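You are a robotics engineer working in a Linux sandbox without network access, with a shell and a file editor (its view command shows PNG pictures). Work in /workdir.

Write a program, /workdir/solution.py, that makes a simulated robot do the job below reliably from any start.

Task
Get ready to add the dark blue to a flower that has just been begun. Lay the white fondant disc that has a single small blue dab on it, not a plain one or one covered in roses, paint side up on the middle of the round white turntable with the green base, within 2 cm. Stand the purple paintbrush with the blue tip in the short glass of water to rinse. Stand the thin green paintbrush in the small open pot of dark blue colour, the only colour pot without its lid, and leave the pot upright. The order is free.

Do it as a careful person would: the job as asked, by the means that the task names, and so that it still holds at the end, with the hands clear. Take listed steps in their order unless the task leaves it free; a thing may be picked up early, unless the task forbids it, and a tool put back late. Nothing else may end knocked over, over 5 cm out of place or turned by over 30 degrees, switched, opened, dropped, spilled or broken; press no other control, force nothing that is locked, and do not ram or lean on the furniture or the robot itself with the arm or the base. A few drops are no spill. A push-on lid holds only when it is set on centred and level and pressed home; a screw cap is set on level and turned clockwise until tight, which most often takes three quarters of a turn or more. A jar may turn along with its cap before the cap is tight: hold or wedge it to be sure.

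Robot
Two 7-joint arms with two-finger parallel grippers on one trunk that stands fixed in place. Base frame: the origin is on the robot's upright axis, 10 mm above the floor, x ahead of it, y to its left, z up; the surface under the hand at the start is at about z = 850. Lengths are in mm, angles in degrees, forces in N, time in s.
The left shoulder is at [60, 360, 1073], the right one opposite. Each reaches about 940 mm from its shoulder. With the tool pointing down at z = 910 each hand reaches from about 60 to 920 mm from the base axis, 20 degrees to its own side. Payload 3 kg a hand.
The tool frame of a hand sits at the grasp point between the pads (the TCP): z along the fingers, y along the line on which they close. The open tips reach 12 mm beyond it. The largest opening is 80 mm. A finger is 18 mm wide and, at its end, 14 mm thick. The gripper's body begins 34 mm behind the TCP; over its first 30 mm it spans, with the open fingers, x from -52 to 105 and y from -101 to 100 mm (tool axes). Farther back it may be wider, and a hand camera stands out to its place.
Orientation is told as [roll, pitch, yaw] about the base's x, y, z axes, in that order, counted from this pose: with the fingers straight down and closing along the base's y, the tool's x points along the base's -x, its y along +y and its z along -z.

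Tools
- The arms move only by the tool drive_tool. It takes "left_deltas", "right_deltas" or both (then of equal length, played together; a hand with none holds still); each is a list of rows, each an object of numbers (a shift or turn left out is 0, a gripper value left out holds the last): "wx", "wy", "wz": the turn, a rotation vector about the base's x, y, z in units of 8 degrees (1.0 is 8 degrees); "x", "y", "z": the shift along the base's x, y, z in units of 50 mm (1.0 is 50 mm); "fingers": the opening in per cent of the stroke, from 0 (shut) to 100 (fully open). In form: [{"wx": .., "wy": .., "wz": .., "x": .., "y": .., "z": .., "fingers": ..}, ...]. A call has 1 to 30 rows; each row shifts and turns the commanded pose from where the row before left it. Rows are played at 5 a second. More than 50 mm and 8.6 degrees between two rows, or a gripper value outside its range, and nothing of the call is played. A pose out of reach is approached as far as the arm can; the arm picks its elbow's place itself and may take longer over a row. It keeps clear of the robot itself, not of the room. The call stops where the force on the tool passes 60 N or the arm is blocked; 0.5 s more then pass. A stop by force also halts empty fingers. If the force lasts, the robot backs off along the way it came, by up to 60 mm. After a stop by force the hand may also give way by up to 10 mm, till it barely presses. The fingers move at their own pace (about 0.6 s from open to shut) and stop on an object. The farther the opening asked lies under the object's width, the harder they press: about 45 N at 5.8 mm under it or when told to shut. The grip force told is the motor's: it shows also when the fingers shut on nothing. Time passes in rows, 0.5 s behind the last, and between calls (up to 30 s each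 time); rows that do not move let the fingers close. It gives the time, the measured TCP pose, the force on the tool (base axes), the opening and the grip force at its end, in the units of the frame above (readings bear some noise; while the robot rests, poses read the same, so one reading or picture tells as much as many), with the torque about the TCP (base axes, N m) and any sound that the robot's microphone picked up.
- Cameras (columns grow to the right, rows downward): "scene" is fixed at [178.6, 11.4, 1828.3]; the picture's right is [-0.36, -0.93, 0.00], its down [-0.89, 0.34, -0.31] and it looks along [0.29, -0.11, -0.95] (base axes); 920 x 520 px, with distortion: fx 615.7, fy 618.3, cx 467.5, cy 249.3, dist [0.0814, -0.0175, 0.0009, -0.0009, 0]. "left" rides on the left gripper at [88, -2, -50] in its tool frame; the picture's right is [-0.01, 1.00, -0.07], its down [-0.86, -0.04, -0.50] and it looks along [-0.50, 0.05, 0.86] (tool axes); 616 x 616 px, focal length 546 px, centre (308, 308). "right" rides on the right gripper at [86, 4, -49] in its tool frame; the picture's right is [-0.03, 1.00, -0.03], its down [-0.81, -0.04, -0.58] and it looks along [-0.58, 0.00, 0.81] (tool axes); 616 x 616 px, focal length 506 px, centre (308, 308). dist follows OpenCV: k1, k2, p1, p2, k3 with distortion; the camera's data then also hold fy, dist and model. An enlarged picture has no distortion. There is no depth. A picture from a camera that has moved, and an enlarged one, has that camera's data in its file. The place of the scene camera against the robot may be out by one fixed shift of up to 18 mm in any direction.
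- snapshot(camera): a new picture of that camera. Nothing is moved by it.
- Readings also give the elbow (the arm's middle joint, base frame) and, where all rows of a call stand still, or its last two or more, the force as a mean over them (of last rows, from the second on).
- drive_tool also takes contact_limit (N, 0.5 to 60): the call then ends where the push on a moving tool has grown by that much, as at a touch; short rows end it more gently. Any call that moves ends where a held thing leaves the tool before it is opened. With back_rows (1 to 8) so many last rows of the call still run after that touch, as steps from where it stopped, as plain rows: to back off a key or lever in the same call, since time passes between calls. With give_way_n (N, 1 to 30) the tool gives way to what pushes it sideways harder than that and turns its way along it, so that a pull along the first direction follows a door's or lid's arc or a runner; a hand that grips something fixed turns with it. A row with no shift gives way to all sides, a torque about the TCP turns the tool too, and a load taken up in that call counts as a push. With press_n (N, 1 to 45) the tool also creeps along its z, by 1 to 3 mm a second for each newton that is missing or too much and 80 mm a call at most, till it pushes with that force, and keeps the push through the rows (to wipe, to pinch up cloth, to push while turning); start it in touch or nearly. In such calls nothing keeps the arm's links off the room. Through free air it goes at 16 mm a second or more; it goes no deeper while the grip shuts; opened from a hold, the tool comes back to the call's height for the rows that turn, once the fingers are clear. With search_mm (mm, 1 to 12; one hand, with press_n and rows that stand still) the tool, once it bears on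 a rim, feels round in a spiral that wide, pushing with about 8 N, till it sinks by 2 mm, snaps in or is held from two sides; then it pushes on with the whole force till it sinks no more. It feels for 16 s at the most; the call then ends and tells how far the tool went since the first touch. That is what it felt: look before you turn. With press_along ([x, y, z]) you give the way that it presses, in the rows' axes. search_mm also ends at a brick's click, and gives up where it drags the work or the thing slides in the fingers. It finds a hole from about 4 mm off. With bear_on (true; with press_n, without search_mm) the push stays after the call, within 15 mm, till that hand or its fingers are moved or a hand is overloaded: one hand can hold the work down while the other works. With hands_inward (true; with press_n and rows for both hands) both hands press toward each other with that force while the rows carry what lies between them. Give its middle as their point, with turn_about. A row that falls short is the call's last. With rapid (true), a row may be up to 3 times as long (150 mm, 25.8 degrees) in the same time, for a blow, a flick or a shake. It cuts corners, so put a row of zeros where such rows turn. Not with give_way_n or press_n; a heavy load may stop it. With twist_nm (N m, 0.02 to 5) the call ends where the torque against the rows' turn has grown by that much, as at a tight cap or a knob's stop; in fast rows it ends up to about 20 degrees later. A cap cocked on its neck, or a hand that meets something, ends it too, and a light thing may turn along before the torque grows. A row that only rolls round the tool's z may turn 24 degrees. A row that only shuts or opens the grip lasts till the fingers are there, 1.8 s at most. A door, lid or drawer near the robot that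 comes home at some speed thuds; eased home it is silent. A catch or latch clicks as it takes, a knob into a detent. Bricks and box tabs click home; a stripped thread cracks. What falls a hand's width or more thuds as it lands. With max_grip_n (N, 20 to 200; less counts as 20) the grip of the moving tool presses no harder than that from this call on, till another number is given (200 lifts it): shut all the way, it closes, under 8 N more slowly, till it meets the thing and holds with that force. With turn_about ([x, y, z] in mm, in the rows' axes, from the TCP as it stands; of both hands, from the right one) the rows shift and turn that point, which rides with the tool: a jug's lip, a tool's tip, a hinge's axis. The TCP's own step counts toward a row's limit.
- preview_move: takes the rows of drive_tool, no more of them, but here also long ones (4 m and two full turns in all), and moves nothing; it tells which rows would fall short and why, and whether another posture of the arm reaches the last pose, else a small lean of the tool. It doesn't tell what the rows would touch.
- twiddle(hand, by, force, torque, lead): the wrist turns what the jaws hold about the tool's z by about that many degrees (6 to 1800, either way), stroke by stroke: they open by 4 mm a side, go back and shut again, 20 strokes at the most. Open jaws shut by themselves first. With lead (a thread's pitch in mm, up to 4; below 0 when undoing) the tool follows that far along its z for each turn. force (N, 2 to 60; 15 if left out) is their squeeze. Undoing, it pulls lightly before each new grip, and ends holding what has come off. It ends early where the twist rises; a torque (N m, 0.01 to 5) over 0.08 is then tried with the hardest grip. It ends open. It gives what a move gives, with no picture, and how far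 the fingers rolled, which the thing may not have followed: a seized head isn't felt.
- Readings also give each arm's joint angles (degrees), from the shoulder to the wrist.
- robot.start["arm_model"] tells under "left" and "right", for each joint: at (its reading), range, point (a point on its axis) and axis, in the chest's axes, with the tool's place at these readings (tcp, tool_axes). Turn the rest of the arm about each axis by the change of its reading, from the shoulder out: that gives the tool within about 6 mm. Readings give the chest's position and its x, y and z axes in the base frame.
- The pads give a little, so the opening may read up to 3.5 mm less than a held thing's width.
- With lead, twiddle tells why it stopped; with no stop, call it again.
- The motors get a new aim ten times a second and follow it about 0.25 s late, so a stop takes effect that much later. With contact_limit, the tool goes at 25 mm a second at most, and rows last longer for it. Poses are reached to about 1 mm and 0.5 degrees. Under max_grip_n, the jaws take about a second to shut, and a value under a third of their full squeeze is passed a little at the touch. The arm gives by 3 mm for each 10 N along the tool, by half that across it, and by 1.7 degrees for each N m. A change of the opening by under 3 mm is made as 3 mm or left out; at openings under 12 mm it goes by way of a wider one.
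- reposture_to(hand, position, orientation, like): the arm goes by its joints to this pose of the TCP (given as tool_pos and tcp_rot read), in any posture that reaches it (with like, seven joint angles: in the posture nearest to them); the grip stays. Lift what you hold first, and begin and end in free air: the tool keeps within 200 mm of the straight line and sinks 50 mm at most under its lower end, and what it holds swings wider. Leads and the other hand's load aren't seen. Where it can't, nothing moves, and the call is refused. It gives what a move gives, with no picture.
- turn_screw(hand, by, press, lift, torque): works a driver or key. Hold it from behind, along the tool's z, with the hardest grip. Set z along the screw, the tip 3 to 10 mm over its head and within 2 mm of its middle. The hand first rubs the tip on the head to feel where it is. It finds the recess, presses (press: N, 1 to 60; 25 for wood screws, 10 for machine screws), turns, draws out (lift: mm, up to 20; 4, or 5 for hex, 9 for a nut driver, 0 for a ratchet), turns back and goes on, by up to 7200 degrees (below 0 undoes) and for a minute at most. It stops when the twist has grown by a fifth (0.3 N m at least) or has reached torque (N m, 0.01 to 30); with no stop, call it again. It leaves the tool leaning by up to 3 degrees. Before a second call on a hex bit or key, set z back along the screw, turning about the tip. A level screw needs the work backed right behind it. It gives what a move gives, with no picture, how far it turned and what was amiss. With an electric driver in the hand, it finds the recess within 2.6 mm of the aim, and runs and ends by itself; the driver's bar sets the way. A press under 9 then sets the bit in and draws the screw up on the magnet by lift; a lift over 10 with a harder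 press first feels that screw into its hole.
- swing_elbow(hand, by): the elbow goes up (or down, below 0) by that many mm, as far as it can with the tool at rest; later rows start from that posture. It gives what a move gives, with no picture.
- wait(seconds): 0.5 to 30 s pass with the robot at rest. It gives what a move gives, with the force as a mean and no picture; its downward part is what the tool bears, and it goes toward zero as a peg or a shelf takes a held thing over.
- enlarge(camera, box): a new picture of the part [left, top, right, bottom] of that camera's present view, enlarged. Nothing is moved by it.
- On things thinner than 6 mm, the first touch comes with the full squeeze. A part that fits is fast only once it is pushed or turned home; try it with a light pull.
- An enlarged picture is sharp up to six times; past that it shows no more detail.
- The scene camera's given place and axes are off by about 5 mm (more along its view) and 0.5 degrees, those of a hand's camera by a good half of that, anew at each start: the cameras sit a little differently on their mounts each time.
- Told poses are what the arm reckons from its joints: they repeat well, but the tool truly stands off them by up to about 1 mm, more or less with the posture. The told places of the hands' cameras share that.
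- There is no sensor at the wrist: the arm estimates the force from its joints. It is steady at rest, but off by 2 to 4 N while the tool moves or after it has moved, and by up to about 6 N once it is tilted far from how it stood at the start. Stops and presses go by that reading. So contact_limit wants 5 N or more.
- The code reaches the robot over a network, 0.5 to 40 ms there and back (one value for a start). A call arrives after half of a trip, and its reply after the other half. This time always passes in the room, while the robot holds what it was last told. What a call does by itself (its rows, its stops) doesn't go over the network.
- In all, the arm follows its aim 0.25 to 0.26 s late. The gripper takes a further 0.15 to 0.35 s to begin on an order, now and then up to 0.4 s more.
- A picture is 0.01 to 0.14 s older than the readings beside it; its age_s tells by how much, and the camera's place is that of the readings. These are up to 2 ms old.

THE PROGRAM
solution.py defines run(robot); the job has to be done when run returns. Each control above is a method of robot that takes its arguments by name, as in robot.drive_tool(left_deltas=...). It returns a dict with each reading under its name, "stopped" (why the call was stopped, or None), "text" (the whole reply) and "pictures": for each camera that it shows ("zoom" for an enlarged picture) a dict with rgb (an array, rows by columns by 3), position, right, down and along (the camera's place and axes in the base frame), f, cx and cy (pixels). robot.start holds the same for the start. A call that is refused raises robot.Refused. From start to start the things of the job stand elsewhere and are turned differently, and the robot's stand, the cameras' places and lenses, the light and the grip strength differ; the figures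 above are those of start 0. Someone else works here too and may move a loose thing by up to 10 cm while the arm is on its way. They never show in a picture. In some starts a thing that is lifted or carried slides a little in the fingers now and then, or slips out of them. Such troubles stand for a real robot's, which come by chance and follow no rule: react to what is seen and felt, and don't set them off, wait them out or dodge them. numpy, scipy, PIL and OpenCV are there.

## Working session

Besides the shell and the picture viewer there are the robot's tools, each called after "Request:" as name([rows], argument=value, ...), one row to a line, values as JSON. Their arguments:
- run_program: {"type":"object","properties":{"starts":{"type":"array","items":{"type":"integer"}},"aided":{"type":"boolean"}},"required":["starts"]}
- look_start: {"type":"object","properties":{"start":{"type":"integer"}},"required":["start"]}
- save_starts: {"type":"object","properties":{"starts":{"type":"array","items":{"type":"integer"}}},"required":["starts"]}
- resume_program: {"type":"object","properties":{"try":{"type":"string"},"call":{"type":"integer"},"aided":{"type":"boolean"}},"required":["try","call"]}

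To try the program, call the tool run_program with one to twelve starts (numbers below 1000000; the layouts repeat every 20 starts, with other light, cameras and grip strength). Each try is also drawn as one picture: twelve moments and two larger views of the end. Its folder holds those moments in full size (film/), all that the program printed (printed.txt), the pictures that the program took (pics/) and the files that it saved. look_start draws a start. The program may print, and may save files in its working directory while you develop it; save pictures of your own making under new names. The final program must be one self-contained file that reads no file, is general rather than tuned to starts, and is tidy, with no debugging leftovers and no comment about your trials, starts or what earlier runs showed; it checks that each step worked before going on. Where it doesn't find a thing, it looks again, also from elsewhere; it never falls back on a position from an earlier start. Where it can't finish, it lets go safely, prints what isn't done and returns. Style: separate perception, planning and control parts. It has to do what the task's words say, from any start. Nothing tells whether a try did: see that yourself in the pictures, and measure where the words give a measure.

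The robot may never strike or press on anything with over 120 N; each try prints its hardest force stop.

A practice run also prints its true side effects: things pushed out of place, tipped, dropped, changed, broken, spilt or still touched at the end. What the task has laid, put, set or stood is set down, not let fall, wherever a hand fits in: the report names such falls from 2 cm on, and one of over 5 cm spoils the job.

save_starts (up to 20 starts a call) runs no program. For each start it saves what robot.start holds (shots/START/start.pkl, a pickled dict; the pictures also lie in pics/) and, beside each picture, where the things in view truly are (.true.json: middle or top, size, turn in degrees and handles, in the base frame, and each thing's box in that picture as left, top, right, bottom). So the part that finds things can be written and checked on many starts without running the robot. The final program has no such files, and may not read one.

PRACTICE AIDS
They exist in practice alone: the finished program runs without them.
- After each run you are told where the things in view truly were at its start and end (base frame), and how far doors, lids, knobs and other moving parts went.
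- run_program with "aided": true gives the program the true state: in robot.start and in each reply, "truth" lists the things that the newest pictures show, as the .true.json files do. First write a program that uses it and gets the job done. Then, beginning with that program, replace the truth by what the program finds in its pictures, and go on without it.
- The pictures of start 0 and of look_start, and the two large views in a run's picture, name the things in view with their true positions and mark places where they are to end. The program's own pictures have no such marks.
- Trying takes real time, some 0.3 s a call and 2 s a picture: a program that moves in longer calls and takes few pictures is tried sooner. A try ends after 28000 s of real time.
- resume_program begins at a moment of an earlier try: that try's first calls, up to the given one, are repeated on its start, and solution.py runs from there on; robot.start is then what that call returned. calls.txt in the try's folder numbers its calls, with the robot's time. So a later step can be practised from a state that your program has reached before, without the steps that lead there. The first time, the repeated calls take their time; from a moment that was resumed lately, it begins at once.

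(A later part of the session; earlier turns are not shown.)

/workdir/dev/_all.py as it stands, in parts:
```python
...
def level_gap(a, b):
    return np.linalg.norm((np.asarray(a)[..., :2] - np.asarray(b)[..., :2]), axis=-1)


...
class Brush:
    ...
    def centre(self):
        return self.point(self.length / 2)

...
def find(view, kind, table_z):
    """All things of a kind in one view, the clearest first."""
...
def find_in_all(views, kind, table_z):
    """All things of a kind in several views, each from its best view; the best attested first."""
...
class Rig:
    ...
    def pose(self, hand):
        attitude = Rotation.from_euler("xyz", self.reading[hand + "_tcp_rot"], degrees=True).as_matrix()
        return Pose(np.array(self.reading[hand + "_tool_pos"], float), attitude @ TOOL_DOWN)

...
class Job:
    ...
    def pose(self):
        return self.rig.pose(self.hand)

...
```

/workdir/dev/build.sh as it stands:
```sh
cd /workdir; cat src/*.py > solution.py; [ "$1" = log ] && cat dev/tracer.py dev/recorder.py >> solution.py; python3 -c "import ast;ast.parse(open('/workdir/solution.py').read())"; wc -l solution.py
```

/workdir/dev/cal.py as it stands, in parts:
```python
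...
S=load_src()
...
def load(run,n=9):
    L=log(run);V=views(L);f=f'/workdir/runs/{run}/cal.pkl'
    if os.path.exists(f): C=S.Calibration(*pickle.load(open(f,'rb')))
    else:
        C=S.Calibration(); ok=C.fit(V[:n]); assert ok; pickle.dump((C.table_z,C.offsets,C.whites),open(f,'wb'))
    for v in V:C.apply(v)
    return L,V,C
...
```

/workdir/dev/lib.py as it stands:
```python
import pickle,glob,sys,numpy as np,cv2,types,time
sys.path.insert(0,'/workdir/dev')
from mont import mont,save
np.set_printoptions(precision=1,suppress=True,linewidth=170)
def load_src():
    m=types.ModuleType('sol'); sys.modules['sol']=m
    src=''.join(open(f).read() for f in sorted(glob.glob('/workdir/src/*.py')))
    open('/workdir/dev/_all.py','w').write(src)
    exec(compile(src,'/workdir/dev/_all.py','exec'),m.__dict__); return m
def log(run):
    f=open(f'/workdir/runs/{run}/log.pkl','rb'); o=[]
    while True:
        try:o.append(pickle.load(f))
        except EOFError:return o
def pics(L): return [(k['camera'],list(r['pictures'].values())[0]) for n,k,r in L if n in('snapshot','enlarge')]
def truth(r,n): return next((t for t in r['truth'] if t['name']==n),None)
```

View /workdir/view/ends.png

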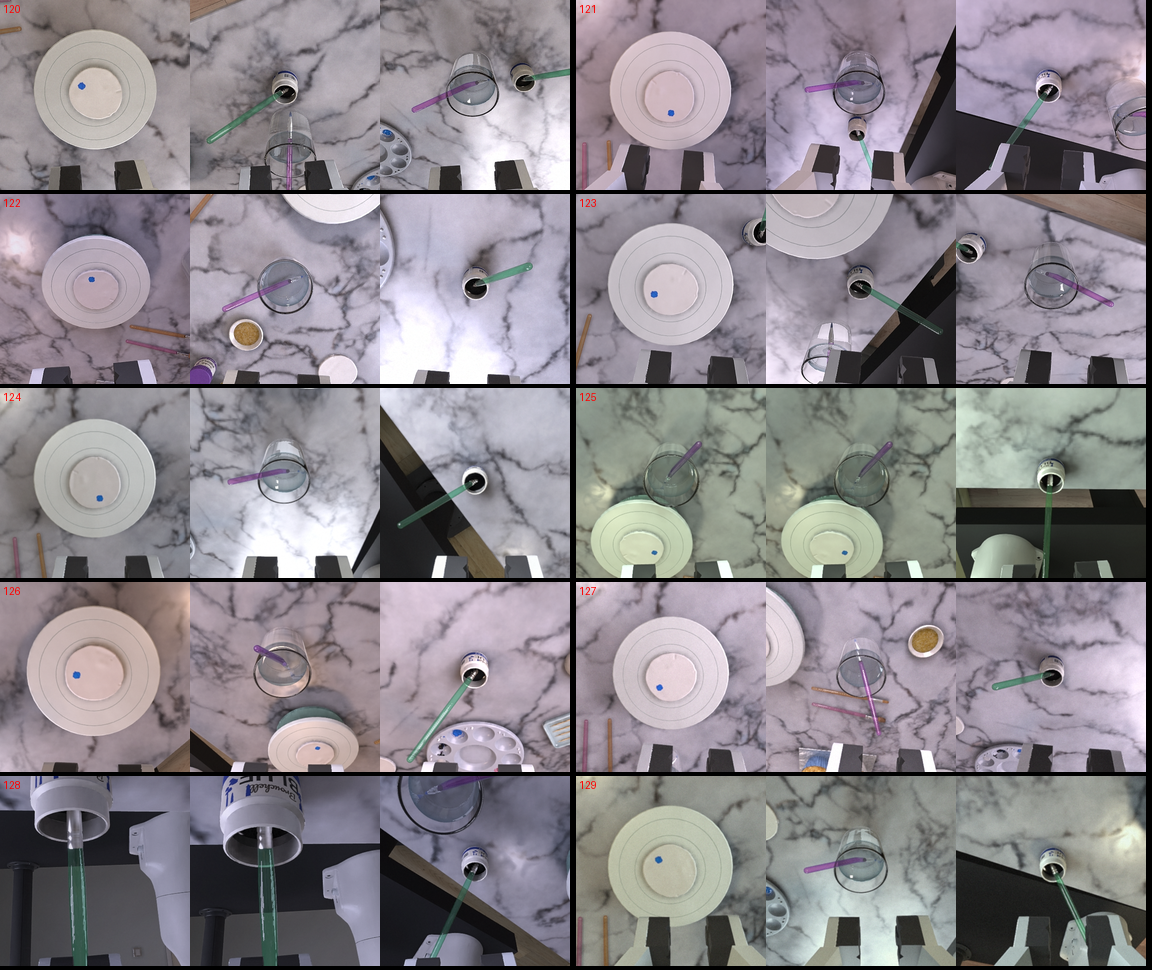

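```bash
cd /workdir; cat dev/tracer.py; echo ------; cat dev/recorder.py; echo ------; cat dev/tr.py; echo -----; cat dev/trc.sh; echo -----; cat dev/bexp.sh; echo -----; cat dev/inject.py; echo ----; cat dev/ed.py; echo ----; cat dev/mont.py; sed -n 140,230p runs/032_start128/calls.txt | tr '\n' ';'
```

```text
def _short(x):
    if isinstance(x, Choice): return f'Choice({x.cost:.2f},{x.hand},{_short(x.pose)},{bool(x.outcome)})'
    if isinstance(x, Pose):
        l, y = lean_and_yaw(x.axes); return f'P{x.origin.round(1).tolist()} tilt{np.linalg.norm(l):.0f} yaw{y:.0f}'
    if isinstance(x, Round): return f'{x.kind.name}{x.centre.round(1).tolist()} s{x.score:.2f}'
    if isinstance(x, Brush): return f'{x.kind.name}{x.centre.round(1).tolist()} way{x.way.round(2).tolist()} s{x.score:.2f}'
    if isinstance(x, (RoundKind, BrushKind)): return x.name
    if isinstance(x, Trace): return f'Trace({x.slide},{x.ferrule})'
    if isinstance(x, Hold): return f'Hold({_short(x.thing)} tip{getattr(x.thing,"tip",x.thing.centre).round(1).tolist()})'
    if isinstance(x, (np.ndarray, float)): return str(np.round(x, 1).tolist())
    if isinstance(x, (list, tuple)): return '[' + ','.join(_short(i) for i in x) + ']'
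    return str(x) if x is None or isinstance(x, (str, int, bool, np.bool_)) else ''
_state = {'n': 0, 'clock': 0}
def _traced(name, f):
    def g(*a, **k):
        try: r = f(*a, **k)
        except Trouble as e:
            print(f"  #{_state['n']} {_state['clock']} {name} RAISED {str(e)[:150]}"); raise
        print(f"  #{_state['n']} {_state['clock']} {name}({' '.join(_short(i) for i in a[1:2])[:14]}) -> {_short(r)}"); return r
    return g
for _n in 'locate choose_grasp offset_in_sight grip_disc grip_brush trace_in_hand choose_delivery check_rim is_done set_aside let_go survey'.split():
    if hasattr(Job, _n): setattr(Job, _n, _traced(_n, getattr(Job, _n)))
find_standing_brush = _traced('standing', find_standing_brush)
_fr = fit_ring
def fit_ring(view, kind, centre, reach=3.0, least_seen=0.55):
    r = _fr(view, kind, centre, reach, least_seen)
    if least_seen < 0.5: print(f"  #{_state['n']}   ring {kind.name} {r and ((r.centre - centre)[:2].round(1).tolist(), round(float(r.score), 2))}")
    return r
_work = Job.work
def _w(self):
    try: _work(self)
    except Exception:
        import traceback, sys; traceback.print_exc(file=sys.stdout); raise
Job.work = _w
------


class _Recorder:
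    def __init__(self, robot):
        self._r = robot; self.Refused = robot.Refused; self.start = robot.start
        self._f = open('log.pkl', 'wb'); self._put('start', {}, robot.start)
    def _put(self, name, k, r):
        import pickle
        pickle.dump((name, k, r), self._f); self._f.flush()
    def __getattr__(self, name):
        def call(**k):
            r = getattr(self._r, name)(**k); self._put(name, k, r); _state['n'] += 1; _state['clock'] = r.get('clock', _state['clock']); return r
        return call
_run = run
def run(robot):
    import contextlib, traceback
    with open('out.txt', 'w') as f, contextlib.redirect_stdout(f):
        try: _run(_Recorder(robot))
        except Exception: traceback.print_exc(file=f)
    print(''.join(l[:160] for l in open('out.txt') if not l.startswith('  #'))[-700:])
------
from cal import *
run,a,b=sys.argv[1],int(sys.argv[2]),int(sys.argv[3]); names=sys.argv[4:] or ['green liner brush','gel colour pot']
L=log(run)
for i in range(a,min(b+1,len(L))):
    n,k,r=L[i]
    h='left' if 'left_deltas' in k else 'right' if 'right_deltas' in k else None
    s=f'{i} {n[:5]} '
    if h: s+=f"{h[0]} t{r['clock']} p{r[h+'_tool_pos']} F{r[h+'_contact_force']} w{r[h+'_gripper_width']} g{r[h+'_finger_force']} {'STOP' if r['stopped'] else ''}"
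    for nm in names:
        t=truth(r,nm) if r.get('truth') else None
        if t: s+=f" | {nm[:5]} {t['centre']} {t.get('foot_top_z')} y{t.get('yaw')} t{t.get('tilt')}"
    print(s)
-----
cd /workdir/runs; for d in $1*; do echo $d; grep "trace_in_hand\|ring water\|ring open\|RAISED the water" $d/out.txt | sed -e 's/^ *//' -e 's/trace_in_hand(\(.\)[^)]*) -> Trace/\1/' -e 's/ [0-9]*\.[0-9] / /' -e 's/ *ring water glass/ G/' -e 's/ *ring open colour pot/ P/' | cut -c1-70 | tr '\n' ';'; echo; done
-----
cd /workdir; cat src/*.py dev/$1 > solution.py; printf "\n_state={'n':0,'clock':0}\n" >> solution.py; cat dev/recorder.py >> solution.py
-----

_J={};_init=Job.__init__
def _i(self,robot):
    _init(self,robot);rng=np.random.default_rng(int(abs(robot.start['left_tool_pos'][0]*1000+robot.start['pictures']['left']['f']*77)))
    _J.update(job=self,left={DISC:int(rng.integers(9,24)),PURPLE_BRUSH:int(rng.integers(9,45)),GREEN_BRUSH:int(rng.integers(9,55))})
Job.__init__=_i
_drive=Rig.drive
def _d(self,hand,rows,**o):
    J=_J.get('job')
    if J and J.hold and not o and len(rows)>3 and _J['left'][J.held.kind]>=0:
        k=J.held.kind;n=_J['left'][k];_J['left'][k]-=len(rows)
        if n<len(rows):
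            rows=[dict(r) for r in rows[:n+4]];rows[n]['fingers']=100 if k is DISC else 30
            _drive(self,hand,rows);_drive(self,hand,[{}]);_drive(self,hand,[{'fingers':80 if k is DISC else 0}])
            print('INJECT',k.name,self.pose(hand).origin.round());return 'injected loss'
    return _drive(self,hand,rows,**o)
Rig.drive=_d
----
def sub(f,*pairs):
    f='/workdir/src/'+f;s=open(f).read()
    for a,b in pairs:
        assert s.count(a)==1,(f,a,s.count(a))
        s=s.replace(a,b)
    open(f,'w').write(s)
def between(f,a,b,new):
    f='/workdir/src/'+f;s=open(f).read();i=s.index(a);j=s.index(b,i) if b else len(s);open(f,'w').write(s[:i]+new+s[j:])
----
import pickle,numpy as np,cv2,sys
def mont(ims,cols):
    h=max(i.shape[0] for i in ims);w=max(i.shape[1] for i in ims)
    rows=(len(ims)+cols-1)//cols
    o=np.zeros((rows*h,cols*w,3),np.uint8)
    for k,i in enumerate(ims):
        if i.ndim==2:i=np.dstack([i]*3)
        o[k//cols*h:k//cols*h+i.shape[0],k%cols*w:k%cols*w+i.shape[1]]=i
    return o
def save(n,im): cv2.imwrite('/workdir/view/'+n,np.ascontiguousarray(im[...,::-1]))
if __name__=='__main__':
  for g in range(4):
    ims=[]
    for s in range(g*6,min(20,g*6+6)):
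        d=pickle.load(open(f'shots/{s}/start.pkl','rb'))
        im=np.array(d['pictures']['scene']['rgb']).copy()
        cv2.putText(im,str(s),(10,500),0,1,(255,0,0),2)
        ims.append(im)
    save(f'sc{g}.png',mont(ims,2))
140 267.0 s snapshot;141 268.2 s drive_tool;142 270.3 s drive_tool;143 273.3 s drive_tool;144 273.3 s snapshot;145 277.8 s drive_tool;146 277.8 s snapshot;147 282.2 s drive_tool;148 284.9 s drive_tool;149 284.9 s snapshot;150 287.3 s drive_tool;151 292.3 s drive_tool;152 292.3 s snapshot;153 295.1 s drive_tool;154 295.1 s snapshot;155 297.2 s drive_tool;156 299.8 s drive_tool;157 300.5 s drive_tool;158 300.6 s snapshot;159 301.7 s drive_tool;160 302.4 s drive_tool;161 302.5 s snapshot;162 304.2 s drive_tool;163 309.7 s drive_tool;164 310.4 s drive_tool;165 315.0 s drive_tool;166 316.6 s drive_tool;167 318.7 s drive_tool;168 320.9 s drive_tool;169 321.6 s drive_tool;170 322.7 s drive_tool;171 325.1 s drive_tool;172 327.8 s drive_tool;173 327.8 s snapshot;174 329.3 s drive_tool;175 331.4 s drive_tool;176 331.4 s snapshot;177 334.2 s drive_tool;178 334.2 s snapshot;179 336.1 s drive_tool;180 338.9 s drive_tool;181 339.6 s drive_tool;182 339.6 s snapshot;183 340.8 s drive_tool;184 341.5 s drive_tool;185 341.5 s snapshot;186 343.3 s drive_tool;187 347.4 s drive_tool;188 348.2 s drive_tool;189 352.6 s drive_tool;190 354.1 s drive_tool;191 356.3 s drive_tool;192 359.0 s drive_tool;193 359.7 s drive_tool;194 360.8 s drive_tool;195 363.1 s drive_tool;196 365.9 s drive_tool;197 365.9 s snapshot;198 367.3 s drive_tool;199 369.4 s drive_tool;200 369.4 s snapshot;201 372.2 s drive_tool;202 372.2 s snapshot;203 374.4 s drive_tool;204 377.1 s drive_tool;205 377.8 s drive_tool;206 377.8 s snapshot;207 379.0 s drive_tool;208 379.7 s drive_tool;209 379.7 s snapshot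;210 381.5 s drive_tool;211 385.6 s drive_tool;212 391.5 s drive_tool;213 393.0 s drive_tool;214 394.9 s drive_tool;215 397.3 s drive_tool;216 398.0 s drive_tool;217 398.9 s drive_tool;218 401.3 s drive_tool;219 401.3 s snapshot;220 406.7 s drive_tool;221 406.7 s snapshot;222 410.1 s drive_tool;223 410.1 s snapshot;224 413.6 s drive_tool;225 413.6 s snapshot;226 418.6 s drive_tool;227 418.6 s snapshot;228 421.6 s drive_tool;229 423.5 s drive_tool;230 423.5 s snapshot;
```

```bash
cd /workdir; sh dev/build.sh log; cat dev/cal.py | head -40; df -h /workdir | tail -1
```

```text
1844 solution.py
from lib import *
S=load_src()
def tool(r,h): return S.Pose(np.array(r[h+'_tool_pos']),S.Rotation.from_euler('xyz',r[h+'_tcp_rot'],degrees=True).as_matrix()@S.TOOL_DOWN)
def views(L):
    o=[];last=L[0][2]
    for i,(n,k,r) in enumerate(L):
        if 'left_tool_pos' in r: last=r
        if n in('snapshot','enlarge'):
            c=k['camera'];p=list(r['pictures'].values())[0]
            v=S.View(c,p) if c=='scene' else S.View(c,p,tool(last,c),last[c+'_gripper_width'])
            v.reply=r; v.call=i; v.last=last; o.append(v)
    return o
import os
def load(run,n=9):
    L=log(run);V=views(L);f=f'/workdir/runs/{run}/cal.pkl'
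    if os.path.exists(f): C=S.Calibration(*pickle.load(open(f,'rb')))
    else:
        C=S.Calibration(); ok=C.fit(V[:n]); assert ok; pickle.dump((C.table_z,C.offsets,C.whites),open(f,'wb'))
    for v in V:C.apply(v)
    return L,V,C
R5=[f'005_start{s}' for s in (29,31,35,37,23,26)]
if __name__=='__main__':
    for run in R5:
        t=time.time();L,V,C=load(run)
        print(run,round(time.time()-t,1),round(C.table_z,2),truth(L[0][2],'water glass')['foot_top_z'],{k:v.round(1) for k,v in C.offsets.items()})
        C2=S.Calibration();C2.fit(V[:1]+V[5:]); print('    ',round(C2.table_z,2),C2.offsets['left'].round(1),C2.offsets['right'].round(1))
/dev/vda        252G   13G   70G  15% /
```

Request:
run_program(starts=[128], aided=true)

```text
start 128: the program ran to its end; ended at 273 s after 151 calls; force stops 0; side effects: none; picture: runs/033_start128/film.png
truly, at the start (base frame, mm): part-painted topper middle [558.0, -5.0, 854.0], turned -5.0 degrees; turntable top top [493.0, -314.0, 902.0], turned -93.0 degrees; purple paintbrush middle [694.0, -123.0, 856.0], turned -60.0 degrees; water glass middle [429.0, -78.0, 892.0], turned 5.0 degrees; green liner brush middle [521.0, 212.0, 856.0], turned -93.0 degrees; gel colour pot middle [365.0, -166.0, 870.0], turned 76.0 degrees; turntable plate middle [493.0, -314.0, 896.0], turned to -0.0 degrees (shut 0.0, open 360.0); icing turntable middle [493.0, -314.0, 871.0], turned -93.0 degrees; fondant lump middle [680.0, 318.0, 863.0]; orange wash brush middle [654.0, -424.0, 856.0], turned 176.0 degrees; pink dusting brush middle [657.0, -470.0, 856.0], turned 172.0 degrees; paint palette middle [773.0, 67.0, 859.0], turned -100.0 degrees; cocktail stick middle [813.0, 279.0, 857.0], turned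 -26.0 degrees; fondant rolling pin middle [726.0, 412.0, 864.0], turned 90.0 degrees; cocktail stick middle [826.0, 273.0, 857.0], turned -26.0 degrees; stick dish middle [832.0, 270.0, 856.0], turned -116.0 degrees
truly, at the end (base frame, mm): part-painted topper middle [491.0, -314.0, 904.0], turned -4.0 degrees; turntable top top [493.0, -314.0, 902.0], turned -94.0 degrees; purple paintbrush middle [446.0, -86.0, 922.0], turned -167.0 degrees; water glass middle [429.0, -78.0, 892.0], turned 5.0 degrees; green liner brush middle [341.0, -167.0, 916.0], turned 1.0 degrees; gel colour pot middle [369.0, -167.0, 870.0], turned 73.0 degrees; turntable plate middle [493.0, -314.0, 896.0], turned to -0.6 degrees (shut 0.0, open 360.0); icing turntable middle [493.0, -314.0, 871.0], turned -93.0 degrees
truly, parts that move: turntable plate turns from 0 (shut) to 360 (open) degrees: -0 at the start, -0.6 to -0 on the way, -0.6 at the end
dabbed disc: stopped in row 8 (right hand): the held thing left the tool; the commanded pose is now the measured one
dabbed disc: stopped in row 3 (right hand): the held thing left the tool; the commanded pose is now the measured one
Done: dabbed disc to turntable
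Done: purple brush to water glass
Done: green brush to open colour pot
```

```bash
cd /workdir; cat > solution.py <<'E'
def run(robot):
    print(robot.start["text"][:1800])
    robot.snapshot(camera="right"); robot.snapshot(camera="left"); robot.snapshot(camera="scene")
E
cd dev; python tr.py 033_start128 33 70 "part-painted topper" | cut -c1-220
```

```text
33 drive r t74.5 p[558.1, -6.3, 864.1] F[-1.0, -0.2, 3.7] w67.9 g0.2  | part- [558.0, -5.0, 854.0] [852.0, 856.0] y-5.0 t0
34 drive r t75.3 p[558.1, -6.3, 864.1] F[-1.0, -0.2, 3.7] w67.9 g0.0  | part- [558.0, -5.0, 854.0] [852.0, 856.0] y-5.0 t0
35 drive r t76.2 p[558.2, -6.4, 864.1] F[-0.6, -0.3, 3.8] w80.0 g0.0  | part- [558.0, -5.0, 854.0] [852.0, 856.0] y-5.0 t0
36 drive r t77.3 p[558.0, -6.3, 864.1] F[-1.3, -0.4, 4.4] w65.8 g4.6  | part- [558.0, -5.0, 854.0] [852.0, 856.0] y-5.0 t0
37 drive r t78.0 p[558.0, -6.3, 864.1] F[-1.1, -0.2, 4.2] w65.8 g5.0  | part- [558.0, -5.0, 854.0] [852.0, 856.0] y-5.0 t0
38 drive r t79.8 p[557.5, -6.6, 883.0] F[-0.4, -0.5, -1.1] w65.8 g4.5  | part- [558.0, -4.0, 873.0] [871.0, 875.0] y-5.0 t0
39 drive r t81.8 p[544.4, -72.4, 937.5] F[-1.0, -1.0, -0.4] w64.4 g0.1 STOP | part- [547.0, -53.0, 854.0] [852.0, 856.0] y-4.0 t0
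40 drive r t83.3 p[544.0, -72.5, 967.4] F[-0.8, 0.1, 0.0] w64.4 g0.0  | part- [547.0, -53.0, 854.0] [852.0, 856.0] y-4.0 t0
41 drive r t86.2 p[540.2, -73.3, 1034.2] F[-0.4, 1.3, -0.4] w64.4 g0.0  | part- [547.0, -53.0, 854.0] [852.0, 856.0] y-4.0 t0
42 snaps  | part- [547.0, -53.0, 854.0] [852.0, 856.0] y-4.0 t0
43 drive r t88.3 p[540.2, -73.4, 1034.3] F[-0.2, 1.3, -0.6] w80.0 g0.1  | part- [547.0, -53.0, 854.0] [852.0, 856.0] y-4.0 t0
44 drive r t92.8 p[545.1, -53.2, 919.1] F[0.1, 0.4, -0.3] w80.0 g0.1  | part- [547.0, -53.0, 854.0] [852.0, 856.0] y-4.0 t0
45 snaps  | part- [547.0, -53.0, 854.0] [852.0, 856.0] y-4.0 t0
46 drive r t95.6 p[548.5, -53.1, 879.0] F[-1.2, -0.4, 0.7] w80.0 g0.1  | part- [547.0, -53.0, 854.0] [852.0, 856.0] y-4.0 t0
47 snaps  | part- [547.0, -53.0, 854.0] [852.0, 856.0] y-4.0 t0
48 drive r t97.8 p[548.7, -53.3, 868.4] F[-0.4, 0.5, -0.6] w80.0 g0.0  | part- [547.0, -53.0, 854.0] [852.0, 856.0] y-4.0 t0
49 drive r t100.7 p[548.5, -53.7, 864.1] F[-0.3, 0.0, -0.2] w80.0 g0.1 STOP | part- [547.0, -53.0, 854.0] [852.0, 856.0] y-4.0 t0
50 drive r t101.4 p[548.6, -53.6, 864.1] F[-0.2, 0.2, 1.7] w80.0 g0.0  | part- [547.0, -53.0, 854.0] [852.0, 856.0] y-4.0 t0
51 snaps  | part- [547.0, -53.0, 854.0] [852.0, 856.0] y-4.0 t0
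52 drive r t102.6 p[548.7, -53.3, 864.1] F[-0.7, -0.2, 2.5] w67.9 g5.6  | part- [547.0, -53.0, 854.0] [852.0, 856.0] y-4.0 t0
53 drive r t103.3 p[548.7, -53.3, 864.1] F[-0.6, -0.1, 2.7] w67.9 g5.6  | part- [547.0, -53.0, 854.0] [852.0, 856.0] y-4.0 t0
54 drive r t104.3 p[547.8, -53.0, 874.9] F[-0.8, -0.7, -0.4] w67.6 g4.8 STOP | part- [546.0, -53.0, 865.0] [863.0, 867.0] y-4.0 t0
55 drive r t106.8 p[547.6, -53.2, 967.5] F[-0.7, 0.6, -1.4] w67.6 g4.0  | part- [546.0, -53.0, 958.0] [955.0, 960.0] y-4.0 t0
56 drive r t110.5 p[478.9, -318.4, 1093.5] F[-0.2, -1.3, 0.3] w67.6 g3.8  | part- [479.0, -318.0, 1084.0] [1072.0, 1095.0] y6.0 t12
57 snaps  | part- [479.0, -318.0, 1084.0] [1072.0, 1095.0] y6.0 t12
58 drive r t113.1 p[492.9, -313.6, 939.4] F[-0.4, -0.4, -0.8] w67.6 g4.7  | part- [491.0, -313.0, 929.0] [927.0, 932.0] y-4.0 t0
59 snaps  | part- [491.0, -313.0, 929.0] [927.0, 932.0] y-4.0 t0
60 drive r t114.7 p[492.7, -313.6, 928.1] F[-0.7, -0.4, -0.9] w67.6 g3.9  | part- [491.0, -313.0, 918.0] [916.0, 920.0] y-4.0 t0
61 snaps  | part- [491.0, -313.0, 918.0] [916.0, 920.0] y-4.0 t0
62 drive r t116.9 p[492.7, -313.4, 917.6] F[0.0, -0.7, -0.6] w67.6 g4.4  | part- [491.0, -313.0, 908.0] [905.0, 910.0] y-4.0 t0
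63 drive r t119.8 p[493.5, -313.3, 914.1] F[-0.1, -0.2, -0.7] w67.6 g4.1 STOP | part- [492.0, -313.0, 904.0] [902.0, 906.0] y-4.0 t0
64 drive r t120.6 p[493.5, -313.3, 914.1] F[-0.2, -0.3, -0.6] w67.6 g4.1  | part- [492.0, -313.0, 904.0] [902.0, 906.0] y-4.0 t0
65 drive r t121.7 p[493.1, -313.6, 914.5] F[-0.5, 0.4, -0.9] w79.5 g0.1  | part- [491.0, -314.0, 904.0] [902.0, 906.0] y-4.0 t0
66 drive r t124.0 p[492.6, -313.4, 970.0] F[0.0, -0.6, -0.3] w79.5 g0.1  | part- [491.0, -314.0, 904.0] [902.0, 906.0] y-4.0 t0
67 drive r t127.0 p[491.5, -317.5, 1079.7] F[-0.3, -0.2, -0.7] w79.5 g0.2  | part- [491.0, -314.0, 904.0] [902.0, 906.0] y-4.0 t0
68 snaps  | part- [491.0, -314.0, 904.0] [902.0, 906.0] y-4.0 t0
69 drive r t132.6 p[692.0, -127.8, 1033.4] F[-0.5, 0.2, -0.5] w79.5 g0.1  | part- [491.0, -314.0, 904.0] [902.0, 906.0] y-4.0 t0
70 snaps  | part- [491.0, -314.0, 904.0] [902.0, 906.0] y-4.0 t0
```

Request:
resume_program(try="032_start128", call=42, aided=true)

```text
start 128: the program ran to its end; ended at 88 s after 3 calls; force stops 0; side effects: topper tipped; topper was dropped, not set down; picture: runs/034_start128/film.png
truly, at the start (base frame, mm): part-painted topper middle [558.0, -5.0, 854.0], turned -5.0 degrees; turntable top top [493.0, -314.0, 902.0], turned -93.0 degrees; purple paintbrush middle [694.0, -123.0, 856.0], turned -60.0 degrees; water glass middle [429.0, -78.0, 892.0], turned 5.0 degrees; green liner brush middle [521.0, 212.0, 856.0], turned -93.0 degrees; gel colour pot middle [365.0, -166.0, 870.0], turned 76.0 degrees; turntable plate middle [493.0, -314.0, 896.0], turned to -0.0 degrees (shut 0.0, open 360.0); icing turntable middle [493.0, -314.0, 871.0], turned -93.0 degrees; fondant lump middle [680.0,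 318.0, 863.0]; orange wash brush middle [654.0, -424.0, 856.0], turned 176.0 degrees; pink dusting brush middle [657.0, -470.0, 856.0], turned 172.0 degrees; paint palette middle [773.0, 67.0, 859.0], turned -100.0 degrees; cocktail stick middle [813.0, 279.0, 857.0], turned -26.0 degrees; fondant rolling pin middle [726.0, 412.0, 864.0], turned 90.0 degrees; cocktail stick middle [826.0, 273.0, 857.0], turned -26.0 degrees; stick dish middle [832.0, 270.0, 856.0], turned -116.0 degrees
truly, at the end (base frame, mm): part-painted topper middle [556.0, -192.0, 874.0], turned -81.0 degrees; turntable top top [493.0, -314.0, 902.0], turned -93.0 degrees; purple paintbrush middle [694.0, -123.0, 856.0], turned -60.0 degrees; water glass middle [429.0, -78.0, 892.0], turned 5.0 degrees; green liner brush middle [521.0, 212.0, 856.0], turned -93.0 degrees; gel colour pot middle [365.0, -166.0, 870.0], turned 76.0 degrees; turntable plate middle [493.0, -314.0, 896.0], turned to -0.1 degrees (shut 0.0, open 360.0); icing turntable middle [493.0, -314.0, 871.0], turned -93.0 degrees; orange wash brush middle [654.0, -424.0, 856.0], turned 176.0 degrees; gold dust pan middle [783.0, -309.0, 858.0], turned -51.0 degrees; plain topper middle [735.0, -94.0, 854.0], turned -63.0 degrees; purple lid middle [865.0, -268.0, 886.0], turned -82.0 degrees; gel colour pot middle [865.0, -268.0, 870.0], turned -82.0 degrees; yellow lid middle [881.0, -211.0, 886.0], turned -86.0 degrees; red lid middle [884.0, -327.0, 886.0], turned -103.0 degrees; gel colour pot middle [881.0, -211.0, 870.0], turned -86.0 degrees
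truly, parts that move: turntable plate turns from 0 (shut) to 360 (open) degrees: -0 at the start, -0.1 to -0 on the way, -0.1 at the end
clock: 87.6
left_tool_pos: [300.5, 359.7, 1231.9]
left_tcp_rot: [0.0, 0.1, -0.2]
left_contact_force: [-0.5, -2.6, -0.2]
left_moment: [0.32, 0.04, -0.08]
left_gripper_width: 80.0
left_finger_force: 0.1
left_joint angles: [17.7, -58.0, -9.4, 140.3, -8.0, 97.4, 11.5]
left_elbow: [-150.0, 440.9, 1309.1]
right_tool_pos: [500.9, -275.9, 939.4]
right_tcp_rot: [-0.3, 0.1, 83.7]
right_contact_force: [-1.2, 0.0, -0.3]
right_moment: [0.03, -0.08, -0.08]
right_gripper_width: 65.0
right_finger_force: 0.1
right_joint angles: [-0.9, -4.8, 11.9, 146.2, 1.2, 38.3, -73.8]
right_elbow: [114.0, -343.9, 1394.9]
right joints allow a turn about the tool's z of: [190.0, -130.0]
chest position: [-0.2, 0.1, 1072.8]
chest axes: [[1.0, 0.0002, 0.0002], [-0.0002, 1.0, 0.0001], [-0.0002, -0.0001, 1.0]]
stopped in row 17 (right hand): the held thing left the tool; the commanded pose is now the measured one
```

Request:
resume_program(try="032_start128", call=163, aided=true)

```text
start 128: the program ran to its end; ended at 307 s after 3 calls; force stops 0; side effects: brush green is still touched; topper was dropped, not set down; picture: runs/035_start128/film.png
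truly, at the start (base frame, mm): part-painted topper middle [558.0, -5.0, 854.0], turned -5.0 degrees; turntable top top [493.0, -314.0, 902.0], turned -93.0 degrees; purple paintbrush middle [694.0, -123.0, 856.0], turned -60.0 degrees; water glass middle [429.0, -78.0, 892.0], turned 5.0 degrees; green liner brush middle [521.0, 212.0, 856.0], turned -93.0 degrees; gel colour pot middle [365.0, -166.0, 870.0], turned 76.0 degrees; turntable plate middle [493.0, -314.0, 896.0], turned to -0.0 degrees (shut 0.0, open 360.0); icing turntable middle [493.0, -314.0, 871.0], turned -93.0 degrees; fondant lump middle [680.0, 318.0, 863.0]; orange wash brush middle [654.0, -424.0, 856.0], turned 176.0 degrees; pink dusting brush middle [657.0, -470.0, 856.0], turned 172.0 degrees; paint palette middle [773.0, 67.0, 859.0], turned -100.0 degrees; cocktail stick middle [813.0, 279.0, 857.0], turned -26.0 degrees; fondant rolling pin middle [726.0, 412.0, 864.0], turned 90.0 degrees; cocktail stick middle [826.0, 273.0, 857.0], turned -26.0 degrees; stick dish middle [832.0, 270.0, 856.0], turned -116.0 degrees
truly, at the end (base frame, mm): part-painted topper middle [475.0, -472.0, 854.0], turned 98.0 degrees; turntable top top [493.0, -314.0, 902.0], turned -92.0 degrees; purple paintbrush middle [694.0, -123.0, 856.0], turned -60.0 degrees; water glass middle [429.0, -78.0, 892.0], turned 5.0 degrees; green liner brush middle [384.0, -120.0, 990.0], turned 122.0 degrees; gel colour pot middle [365.0, -166.0, 870.0], turned 76.0 degrees; turntable plate middle [493.0, -314.0, 896.0], turned to 0.6 degrees (shut 0.0, open 360.0); icing turntable middle [493.0, -314.0, 871.0], turned -93.0 degrees; plain topper middle [735.0, -94.0, 854.0], turned -63.0 degrees; orange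 wash brush middle [654.0, -424.0, 856.0], turned 176.0 degrees
truly, parts that move: turntable plate turns from 0 (shut) to 360 (open) degrees: -0 at the start, -0 to 0.6 on the way, 0.6 at the end
clock: 307.1
left_tool_pos: [384.8, -128.4, 1006.1]
left_tcp_rot: [7.8, -4.1, -73.4]
left_contact_force: [0.6, 1.0, -0.9]
left_moment: [-0.11, 0.09, 0.02]
left_gripper_width: 6.1
left_finger_force: 31.7
left_joint angles: [163.6, -48.7, -91.9, 115.7, -61.3, 71.0, 22.2]
left_elbow: [313.0, 347.9, 1280.1]
left hand out of reach, approached as far as the arm can: row 21 (row 21: joint 1 at its end (1 is at the shoulder); short by 3.0 mm and 0.0 degrees)
right_tool_pos: [246.2, -398.3, 1241.7]
right_tcp_rot: [9.1, 16.8, -64.1]
right_contact_force: [-1.2, -1.0, 1.4]
right_moment: [0.09, -0.17, -0.17]
right_gripper_width: 18.0
right_finger_force: 0.1
right_joint angles: [-27.4, -61.5, -2.4, 140.9, 15.9, 108.2, 41.1]
right_elbow: [-153.0, -252.9, 1295.9]
left joints allow a turn about the tool's z of: [230.0, -90.0]
chest position: [0.1, 0.3, 1072.8]
chest axes: [[1.0, -0.0001, -0.0002], [0.0001, 1.0, -0.0002], [0.0002, 0.0002, 1.0]]
```

```bash
cd /workdir/dev; cat lib.py; cat > t10.py <<'E'
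from cal import *
import glob
from multiprocessing import Pool
def f(run):
    L,V,C=load(run)
    o=run
    for h in S.HANDS:
        J=np.array([r[h+'_joint angles'] for n,k,r in L if h+'_joint angles' in r])
        o+=f' {h[0]} j3 start {J[0,2]:.0f} max {np.abs(J[:,2]).max():.0f} end {J[-1].round().astype(int).tolist()}'
    pl=S.find_in_all(V[:9],S.PLAIN_DISC,C.table_z)
    tt=S.find_in_all(V[:9],S.TURNTABLE,C.table_z)[0]
    on=[(v.call,d.centre.round().tolist(),round(d.score,2)) for v in V for d in S.find(v,S.PLAIN_DISC,tt.centre[2]) if S.level_gap(d.centre,tt.centre)<79]
    new=[(v.call,v.camera,d.centre.round().tolist(),round(d.score,2)) for v in V[9:] if v.pose.origin[2]>C.table_z+180 for d in S.find(v,S.PLAIN_DISC,C.table_z) if all(S.level_gap(d.centre,p.centre)>20 for p in pl)]
    return o+f'\n    plain {[(p.centre[:2].round().astype(int).tolist(),round(float(p.score),1)) for p in pl]} on tt {on} new {new}'
runs=sorted(os.path.basename(p[:-8]) for p in glob.glob('/workdir/runs/02[67]_*/log.pkl'))
with Pool(4) as p:
    for o in p.imap(f,runs): print(o)
E
nproc; time python t10.py
```

```text
import pickle,glob,sys,numpy as np,cv2,types,time
sys.path.insert(0,'/workdir/dev')
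from mont import mont,save
np.set_printoptions(precision=1,suppress=True,linewidth=170)
def load_src():
    m=types.ModuleType('sol'); sys.modules['sol']=m
    src=''.join(open(f).read() for f in sorted(glob.glob('/workdir/src/*.py')))
    open('/workdir/dev/_all.py','w').write(src)
    exec(compile(src,'/workdir/dev/_all.py','exec'),m.__dict__); return m
def log(run):
    f=open(f'/workdir/runs/{run}/log.pkl','rb'); o=[]
    while True:
        try:o.append(pickle.load(f))
        except EOFError:return o
def pics(L): return [(k['camera'],list(r['pictures'].values())[0]) for n,k,r in L if n in('snapshot','enlarge')]
def truth(r,n): return next((t for t in r['truth'] if t['name']==n),None)
2
026_start10 l j3 start 7 max 22 end [-13, -58, 7, 140, 6, 97, -9] r j3 start 1 max 156 end [-131, 66, 156, 138, -22, 105, 34]
    plain [([703, -92], 6.5), ([268, 20], 0.8), ([960, -86], 0.7), ([954, -177], 0.7)] on tt [(17, [472.0, -313.0, 905.0], np.float64(0.61))] new []
026_start14 l j3 start 5 max 33 end [33, -61, -16, 140, -15, 100, 22] r j3 start 1 max 26 end [-31, -61, 16, 140, 14, 99, -20]
    plain [([740, -77], 7.1), ([796, -230], 1.3)] on tt [(106, [500.0, -303.0, 911.0], np.float64(0.99)), (107, [500.0, -303.0, 911.0], np.float64(0.96))] new [(106, 'left', [548.0, -502.0, 861.0], np.float64(0.61)), (121, 'left', [392.0, -282.0, 861.0], np.float64(0.61))]
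026_start19 l j3 start 8 max 40 end [41, -63, -20, 139, -18, 102, 28] r j3 start 5 max 66 end [46, -66, -22, 139, -21, 104, 32]
    plain [([741, -107], 6.5), ([272, -18], 0.9), ([269, 18], 0.9), ([795, -260], 0.6), ([943, 273], 0.4)] on tt [] new []
026_start27 l j3 start 8 max 32 end [3, -57, -1, 140, -1, 97, 2] r j3 start 5 max 23 end [4, -57, -2, 140, -2, 96, 2]
    plain [([707, -121], 6.5), ([765, -273], 0.8), ([957, -112], 0.7), ([951, -197], 0.7), ([764, -265], 0.6)] on tt [(103, [466.0, -324.0, 915.0], np.float64(0.64))] new [(122, 'right', [592.0, -537.0, 865.0], np.float64(0.61))]
026_start34 l j3 start 6 max 37 end [30, -60, -16, 140, -14, 100, 20] r j3 start 5 max 23 end [-28, -60, 14, 140, 13, 98, -18]
    plain [([740, -78], 7.6), ([275, -17], 0.8), ([268, 22], 0.7)] on tt [(86, [498.0, -306.0, 910.0], np.float64(1.0))] new [(56, 'right', [796.0, -232.0, 860.0], np.float64(0.68)), (86, 'right', [497.0, -346.0, 860.0], np.float64(0.77))]
026_start36 l j3 start 7 max 22 end [-18, -59, 9, 141, 8, 98, -12] r j3 start 6 max 46 end [-23, -59, 12, 140, 10, 98, -15]
    plain [([770, -12], 4.9)] on tt [] new [(64, 'left', [489.0, -161.0, 871.0], np.float64(0.6))]
026_start5 l j3 start 7 max 27 end [19, -58, -10, 140, -9, 98, 13] r j3 start 6 max 9 end [-15, -58, 8, 140, 7, 97, -10]
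    plain [([747, -29], 6.5), ([273, -17], 0.9), ([273, 20], 0.8)] on tt [(42, [538.0, -264.0, 917.0], np.float64(0.61))] new []
026_start9 l j3 start 8 max 16 end [30, -60, -15, 140, -13, 99, 20] r j3 start 5 max 27 end [-7, -57, 4, 140, 3, 97, -4]
    plain [([678, -56], 7.8), ([928, -131], 1.6), ([930, -44], 0.7)] on tt [] new [(122, 'left', [738.0, -199.0, 874.0], np.float64(0.66)), (126, 'left', [618.0, -311.0, 874.0], np.float64(0.65))]
027_start38 l j3 start 5 max 18 end [32, -61, -16, 140, -15, 100, 21] r j3 start 4 max 17 end [-19, -58, 10, 140, 8, 98, -12]
    plain [([702, -63], 7.7), ([762, -224], 1.4), ([951, -67], 0.7), ([944, -150], 0.7)] on tt [] new [(99, 'left', [349.0, -48.0, 873.0], np.float64(0.63)), (100, 'left', [350.0, -48.0, 873.0], np.float64(0.61)), (122, 'right', [582.0, -109.0, 873.0], np.float64(0.64)), (124, 'right', [258.0, 114.0, 873.0], np.float64(0.72))]
027_start40 l j3 start 9 max 16 end [32, -61, -16, 140, -14, 100, 21] r j3 start -0 max 118 end [-53, -68, 25, 139, 24, 106, -36]
    plain [([688, -76], 6.5), ([767, -28], 0.8), ([952, -68], 0.7), ([950, -152], 0.7)] on tt [] new [(134, 'right', [595.0, -503.0, 854.0], np.float64(0.61))]
027_start41 l j3 start 6 max 18 end [-7, -57, 4, 140, 3, 97, -5] r j3 start 4 max 41 end [22, -59, -11, 140, -10, 98, 15]
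    plain [([689, -98], 6.6), ([931, -78], 0.7), ([928, -165], 0.7)] on tt [(17, [461.0, -331.0, 905.0], np.float64(0.6)), (63, [457.0, -329.0, 905.0], np.float64(0.67))] new [(70, 'right', [677.0, -306.0, 855.0], np.float64(0.65)), (140, 'left', [392.0, -113.0, 855.0], np.float64(0.67))]
027_start44 l j3 start 9 max 29 end [-22, -59, 12, 140, 10, 98, -15] r j3 start 7 max 13 end [6, -57, -3, 140, -3, 97, 4]
    plain [([708, -43], 6.7), ([488, -3], 0.7), ([497, 109], 0.7), ([955, 2], 0.6), ([960, -82], 0.6)] on tt [(42, [512.0, -293.0, 918.0], np.float64(0.71))] new []
027_start45 l j3 start 9 max 42 end [40, -63, -20, 139, -18, 102, 27] r j3 start 9 max 12 end [22, -59, -12, 140, -10, 98, 14]
    plain [([748, -27], 5.6), ([273, 19], 0.9), ([272, -22], 0.9)] on tt [] new [(125, 'left', [847.0, -84.0, 866.0], np.float64(0.61))]
027_start46 l j3 start -1 max 25 end [8, -57, -4, 140, -3, 97, 5] r j3 start 5 max 41 end [1, -57, 0, 140, 0, 97, 1]
    plain [([767, 26], 2.7), ([274, 21], 0.8)] on tt [] new []
027_start47 l j3 start 5 max 33 end [-26, -60, 14, 140, 12, 99, -17] r j3 start 5 max 26 end [-4, -57, 2, 141, 2, 96, -3]
    plain [([707, -121], 6.7), ([764, -265], 0.6)] on tt [(104, [465.0, -348.0, 916.0], np.float64(0.62)), (105, [464.0, -348.0, 916.0], np.float64(0.61))] new [(67, 'right', [595.0, -537.0, 866.0], np.float64(0.67))]
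027_start48 l j3 start 5 max 19 end [11, -57, -6, 140, -5, 97, 7] r j3 start 6 max 41 end [-21, -59, 11, 140, 10, 98, -14]
    plain [([736, -91], 5.5), ([793, -242], 0.8), ([270, -19], 0.8), ([684, 371], 0.7), ([613, -125], 0.6)] on tt [] new []
027_start49 l j3 start 5 max 20 end [-8, -58, 4, 141, 4, 96, -6] r j3 start 5 max 34 end [-29, -60, 15, 140, 13, 99, -20]
    plain [([679, -54], 7.5)] on tt [] new [(64, 'right', [929.0, -125.0, 874.0], np.float64(0.7)), (65, 'right', [929.0, -126.0, 874.0], np.float64(0.71)), (67, 'right', [936.0, -44.0, 874.0], np.float64(0.91)), (67, 'right', [931.0, -127.0, 874.0], np.float64(0.79)), (69, 'right', [937.0, -44.0, 874.0], np.float64(0.84)), (69, 'right', [932.0, -127.0, 874.0], np.float64(0.68)), (70, 'right', [936.0, -44.0, 874.0], np.float64(0.84)), (70, 'right', [931.0, -127.0, 874.0], np.float64(0.72))]
027_start50 l j3 start 5 max 22 end [-12, -57, 7, 140, 6, 97, -8] r j3 start -4 max 19 end [-21, -58, 11, 140, 9, 98, -14]
    plain [([702, -93], 6.7), ([962, -89], 1.5), ([954, -177], 0.7)] on tt [(17, [472.0, -314.0, 907.0], np.float64(0.61)), (39, [478.0, -321.0, 907.0], np.float64(0.68))] new [(46, 'right', [695.0, -283.0, 857.0], np.float64(0.67)), (46, 'right', [398.0, -470.0, 857.0], np.float64(0.61)), (48, 'right', [767.0, -250.0, 857.0], np.float64(0.69)), (78, 'right', [791.0, -145.0, 857.0], np.float64(0.63)), (99, 'left', [579.0, -511.0, 857.0], np.float64(0.63)), (113, 'left', [365.0, -297.0, 857.0], np.float64(0.6))]
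027_start51 l j3 start 5 max 30 end [25, -60, -13, 140, -11, 98, 16] r j3 start -2 max 33 end [-6, -57, 3, 140, 3, 97, -3]
    plain [([693, -123], 6.7), ([853, 102], 0.7), ([755, -271], 0.6)] on tt [(17, [467.0, -348.0, 905.0], np.float64(0.64)), (104, [466.0, -333.0, 905.0], np.float64(0.68))] new [(69, 'right', [959.0, -97.0, 855.0], np.float64(0.75)), (69, 'right', [951.0, -194.0, 855.0], np.float64(0.64)), (71, 'right', [961.0, -98.0, 855.0], np.float64(0.79)), (72, 'right', [961.0, -98.0, 855.0], np.float64(0.78)), (83, 'right', [641.0, 516.0, 855.0], np.float64(0.72)), (118, 'left', [947.0, -191.0, 855.0], np.float64(0.81)), (118, 'left', [691.0, -302.0, 855.0], np.float64(0.62))]
027_start52 l j3 start 8 max 10 end [6, -57, -3, 140, -3, 97, 4] r j3 start 5 max 153 end [-118, 72, 153, 138, -27, 110, 43]
    plain [([691, -7], 8.2), ([771, -151], 1.5), ([451, -13], 1.1), ([934, 43], 0.8), ([941, -50], 0.8), ([402, 210], 0.7), ([748, 52], 0.7)] on tt [(40, [475.0, -262.0, 919.0], np.float64(0.62))] new [(80, 'left', [422.0, -151.0, 869.0], np.float64(0.63)), (82, 'left', [427.0, -154.0, 869.0], np.float64(0.77)), (85, 'right', [570.0, -150.0, 869.0], np.float64(0.61)), (127, 'right', [637.0, -230.0, 869.0], np.float64(0.67))]
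real	2m5.359s
user	3m58.966s
sys	0m6.961s
```

```bash
cd /workdir; tail -1 runs/026_start10/calls.txt;  tail -1 runs/027_start52/calls.txt; tail -1 runs/032_start128/calls.txt; cat > solution.py <<'E'
def run(robot):
    r = robot.start
    for h in ("left", "right"):
        print(h, r[h+"_tool_pos"], r[h+"_joint angles"], r[h+"_elbow"])
        try:
            r = robot.reposture_to(hand=h, position=r[h+"_tool_pos"], orientation=r[h+"_tcp_rot"], like=[0,-57,0,140,0,97,0])
            print("  ->", r["clock"], r[h+"_tool_pos"], r[h+"_joint angles"], r["stopped"], r["text"][-200:])
        except robot.Refused as e:
            print("refused", e)
E
```

```text
135 239.2 s drive_tool
128 221.3 s drive_tool
316 579.8 s drive_tool
```

Request:
resume_program(try="026_start10", call=135)

```text
start 10: the program ran to its end; ended at 248 s after 2 calls; force stops 0; side effects: none; picture: runs/036_start10/film.png
truly, at the start (base frame, mm): part-painted topper middle [454.0, -67.0, 855.0], turned 155.0 degrees; turntable top top [467.0, -324.0, 903.0], turned -93.0 degrees; purple paintbrush middle [667.0, -133.0, 857.0], turned -60.0 degrees; water glass middle [685.0, -283.0, 893.0], turned 12.0 degrees; green liner brush middle [493.0, 201.0, 857.0], turned -93.0 degrees; gel colour pot middle [367.0, -164.0, 871.0], turned 90.0 degrees; turntable plate middle [467.0, -324.0, 897.0], turned to -0.0 degrees (shut 0.0, open 360.0); paint palette middle [746.0, 70.0, 860.0], turned -112.0 degrees; plain topper middle [703.0, -92.0, 855.0], turned -141.0 degrees; fondant lump middle [652.0, 308.0, 864.0]; orange wash brush middle [628.0, -434.0, 857.0], turned 176.0 degrees; white lid middle [870.0, -47.0, 887.0], turned -79.0 degrees; pink lid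 middle [846.0, -104.0, 887.0], turned -96.0 degrees; cocktail stick middle [769.0, 292.0, 858.0], turned -32.0 degrees; cocktail stick middle [781.0, 284.0, 858.0], turned -31.0 degrees
truly, at the end (base frame, mm): part-painted topper middle [465.0, -321.0, 905.0], turned 159.0 degrees; turntable top top [467.0, -324.0, 903.0], turned -93.0 degrees; purple paintbrush middle [700.0, -272.0, 922.0], turned -134.0 degrees; water glass middle [685.0, -283.0, 893.0], turned 12.0 degrees; green liner brush middle [353.0, -185.0, 913.0], turned 76.0 degrees; gel colour pot middle [368.0, -163.0, 871.0], turned 92.0 degrees; turntable plate middle [467.0, -324.0, 897.0], turned to -0.3 degrees (shut 0.0, open 360.0); icing turntable middle [467.0, -324.0, 872.0], turned -93.0 degrees
truly, parts that move: turntable plate turns from 0 (shut) to 360 (open) degrees: -0 at the start, -0.3 to -0 on the way, -0.3 at the end
left [299.3, 360.1, 1233.9] [-13.2, -57.9, 7.0, 140.3, 6.0, 97.1, -8.6] [-155.9, 299.1, 1310.0]
  -> 240.3 [299.4, 360.3, 1233.8] [-0.2, -57.2, 0.1, 140.5, 0.1, 96.6, 0.0] None _joint angles: [-130.6, 66.3, 156.2, 138.6, -22.0, 104.6, 33.4]
right_elbow: [-83.0, -577.9, 1269.0]
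chest position: [-0.0, 0.1, 1073.0]
chest axes: [[1.0, 0.0, 0.0], [0.0, 1.0, 0.0], [0.0, 0.0, 1.0]]
right [301.0, -360.7, 1233.0] [-130.6, 66.3, 156.2, 138.6, -22.0, 104.6, 33.4] [-83.0, -577.9, 1269.0]
  -> 247.8 [301.3, -361.0, 1232.5] [-0.1, -56.5, -0.2, 140.2, 0.1, 96.7, -0.4] None ght_joint angles: [-0.1, -56.5, -0.2, 140.2, 0.1, 96.7, -0.4]
right_elbow: [-158.1, -359.9, 1315.9]
chest position: [-0.0, -0.0, 1073.0]
chest axes: [[1.0, 0.0, 0.0], [0.0, 1.0, 0.0], [0.0, 0.0, 1.0]]
```

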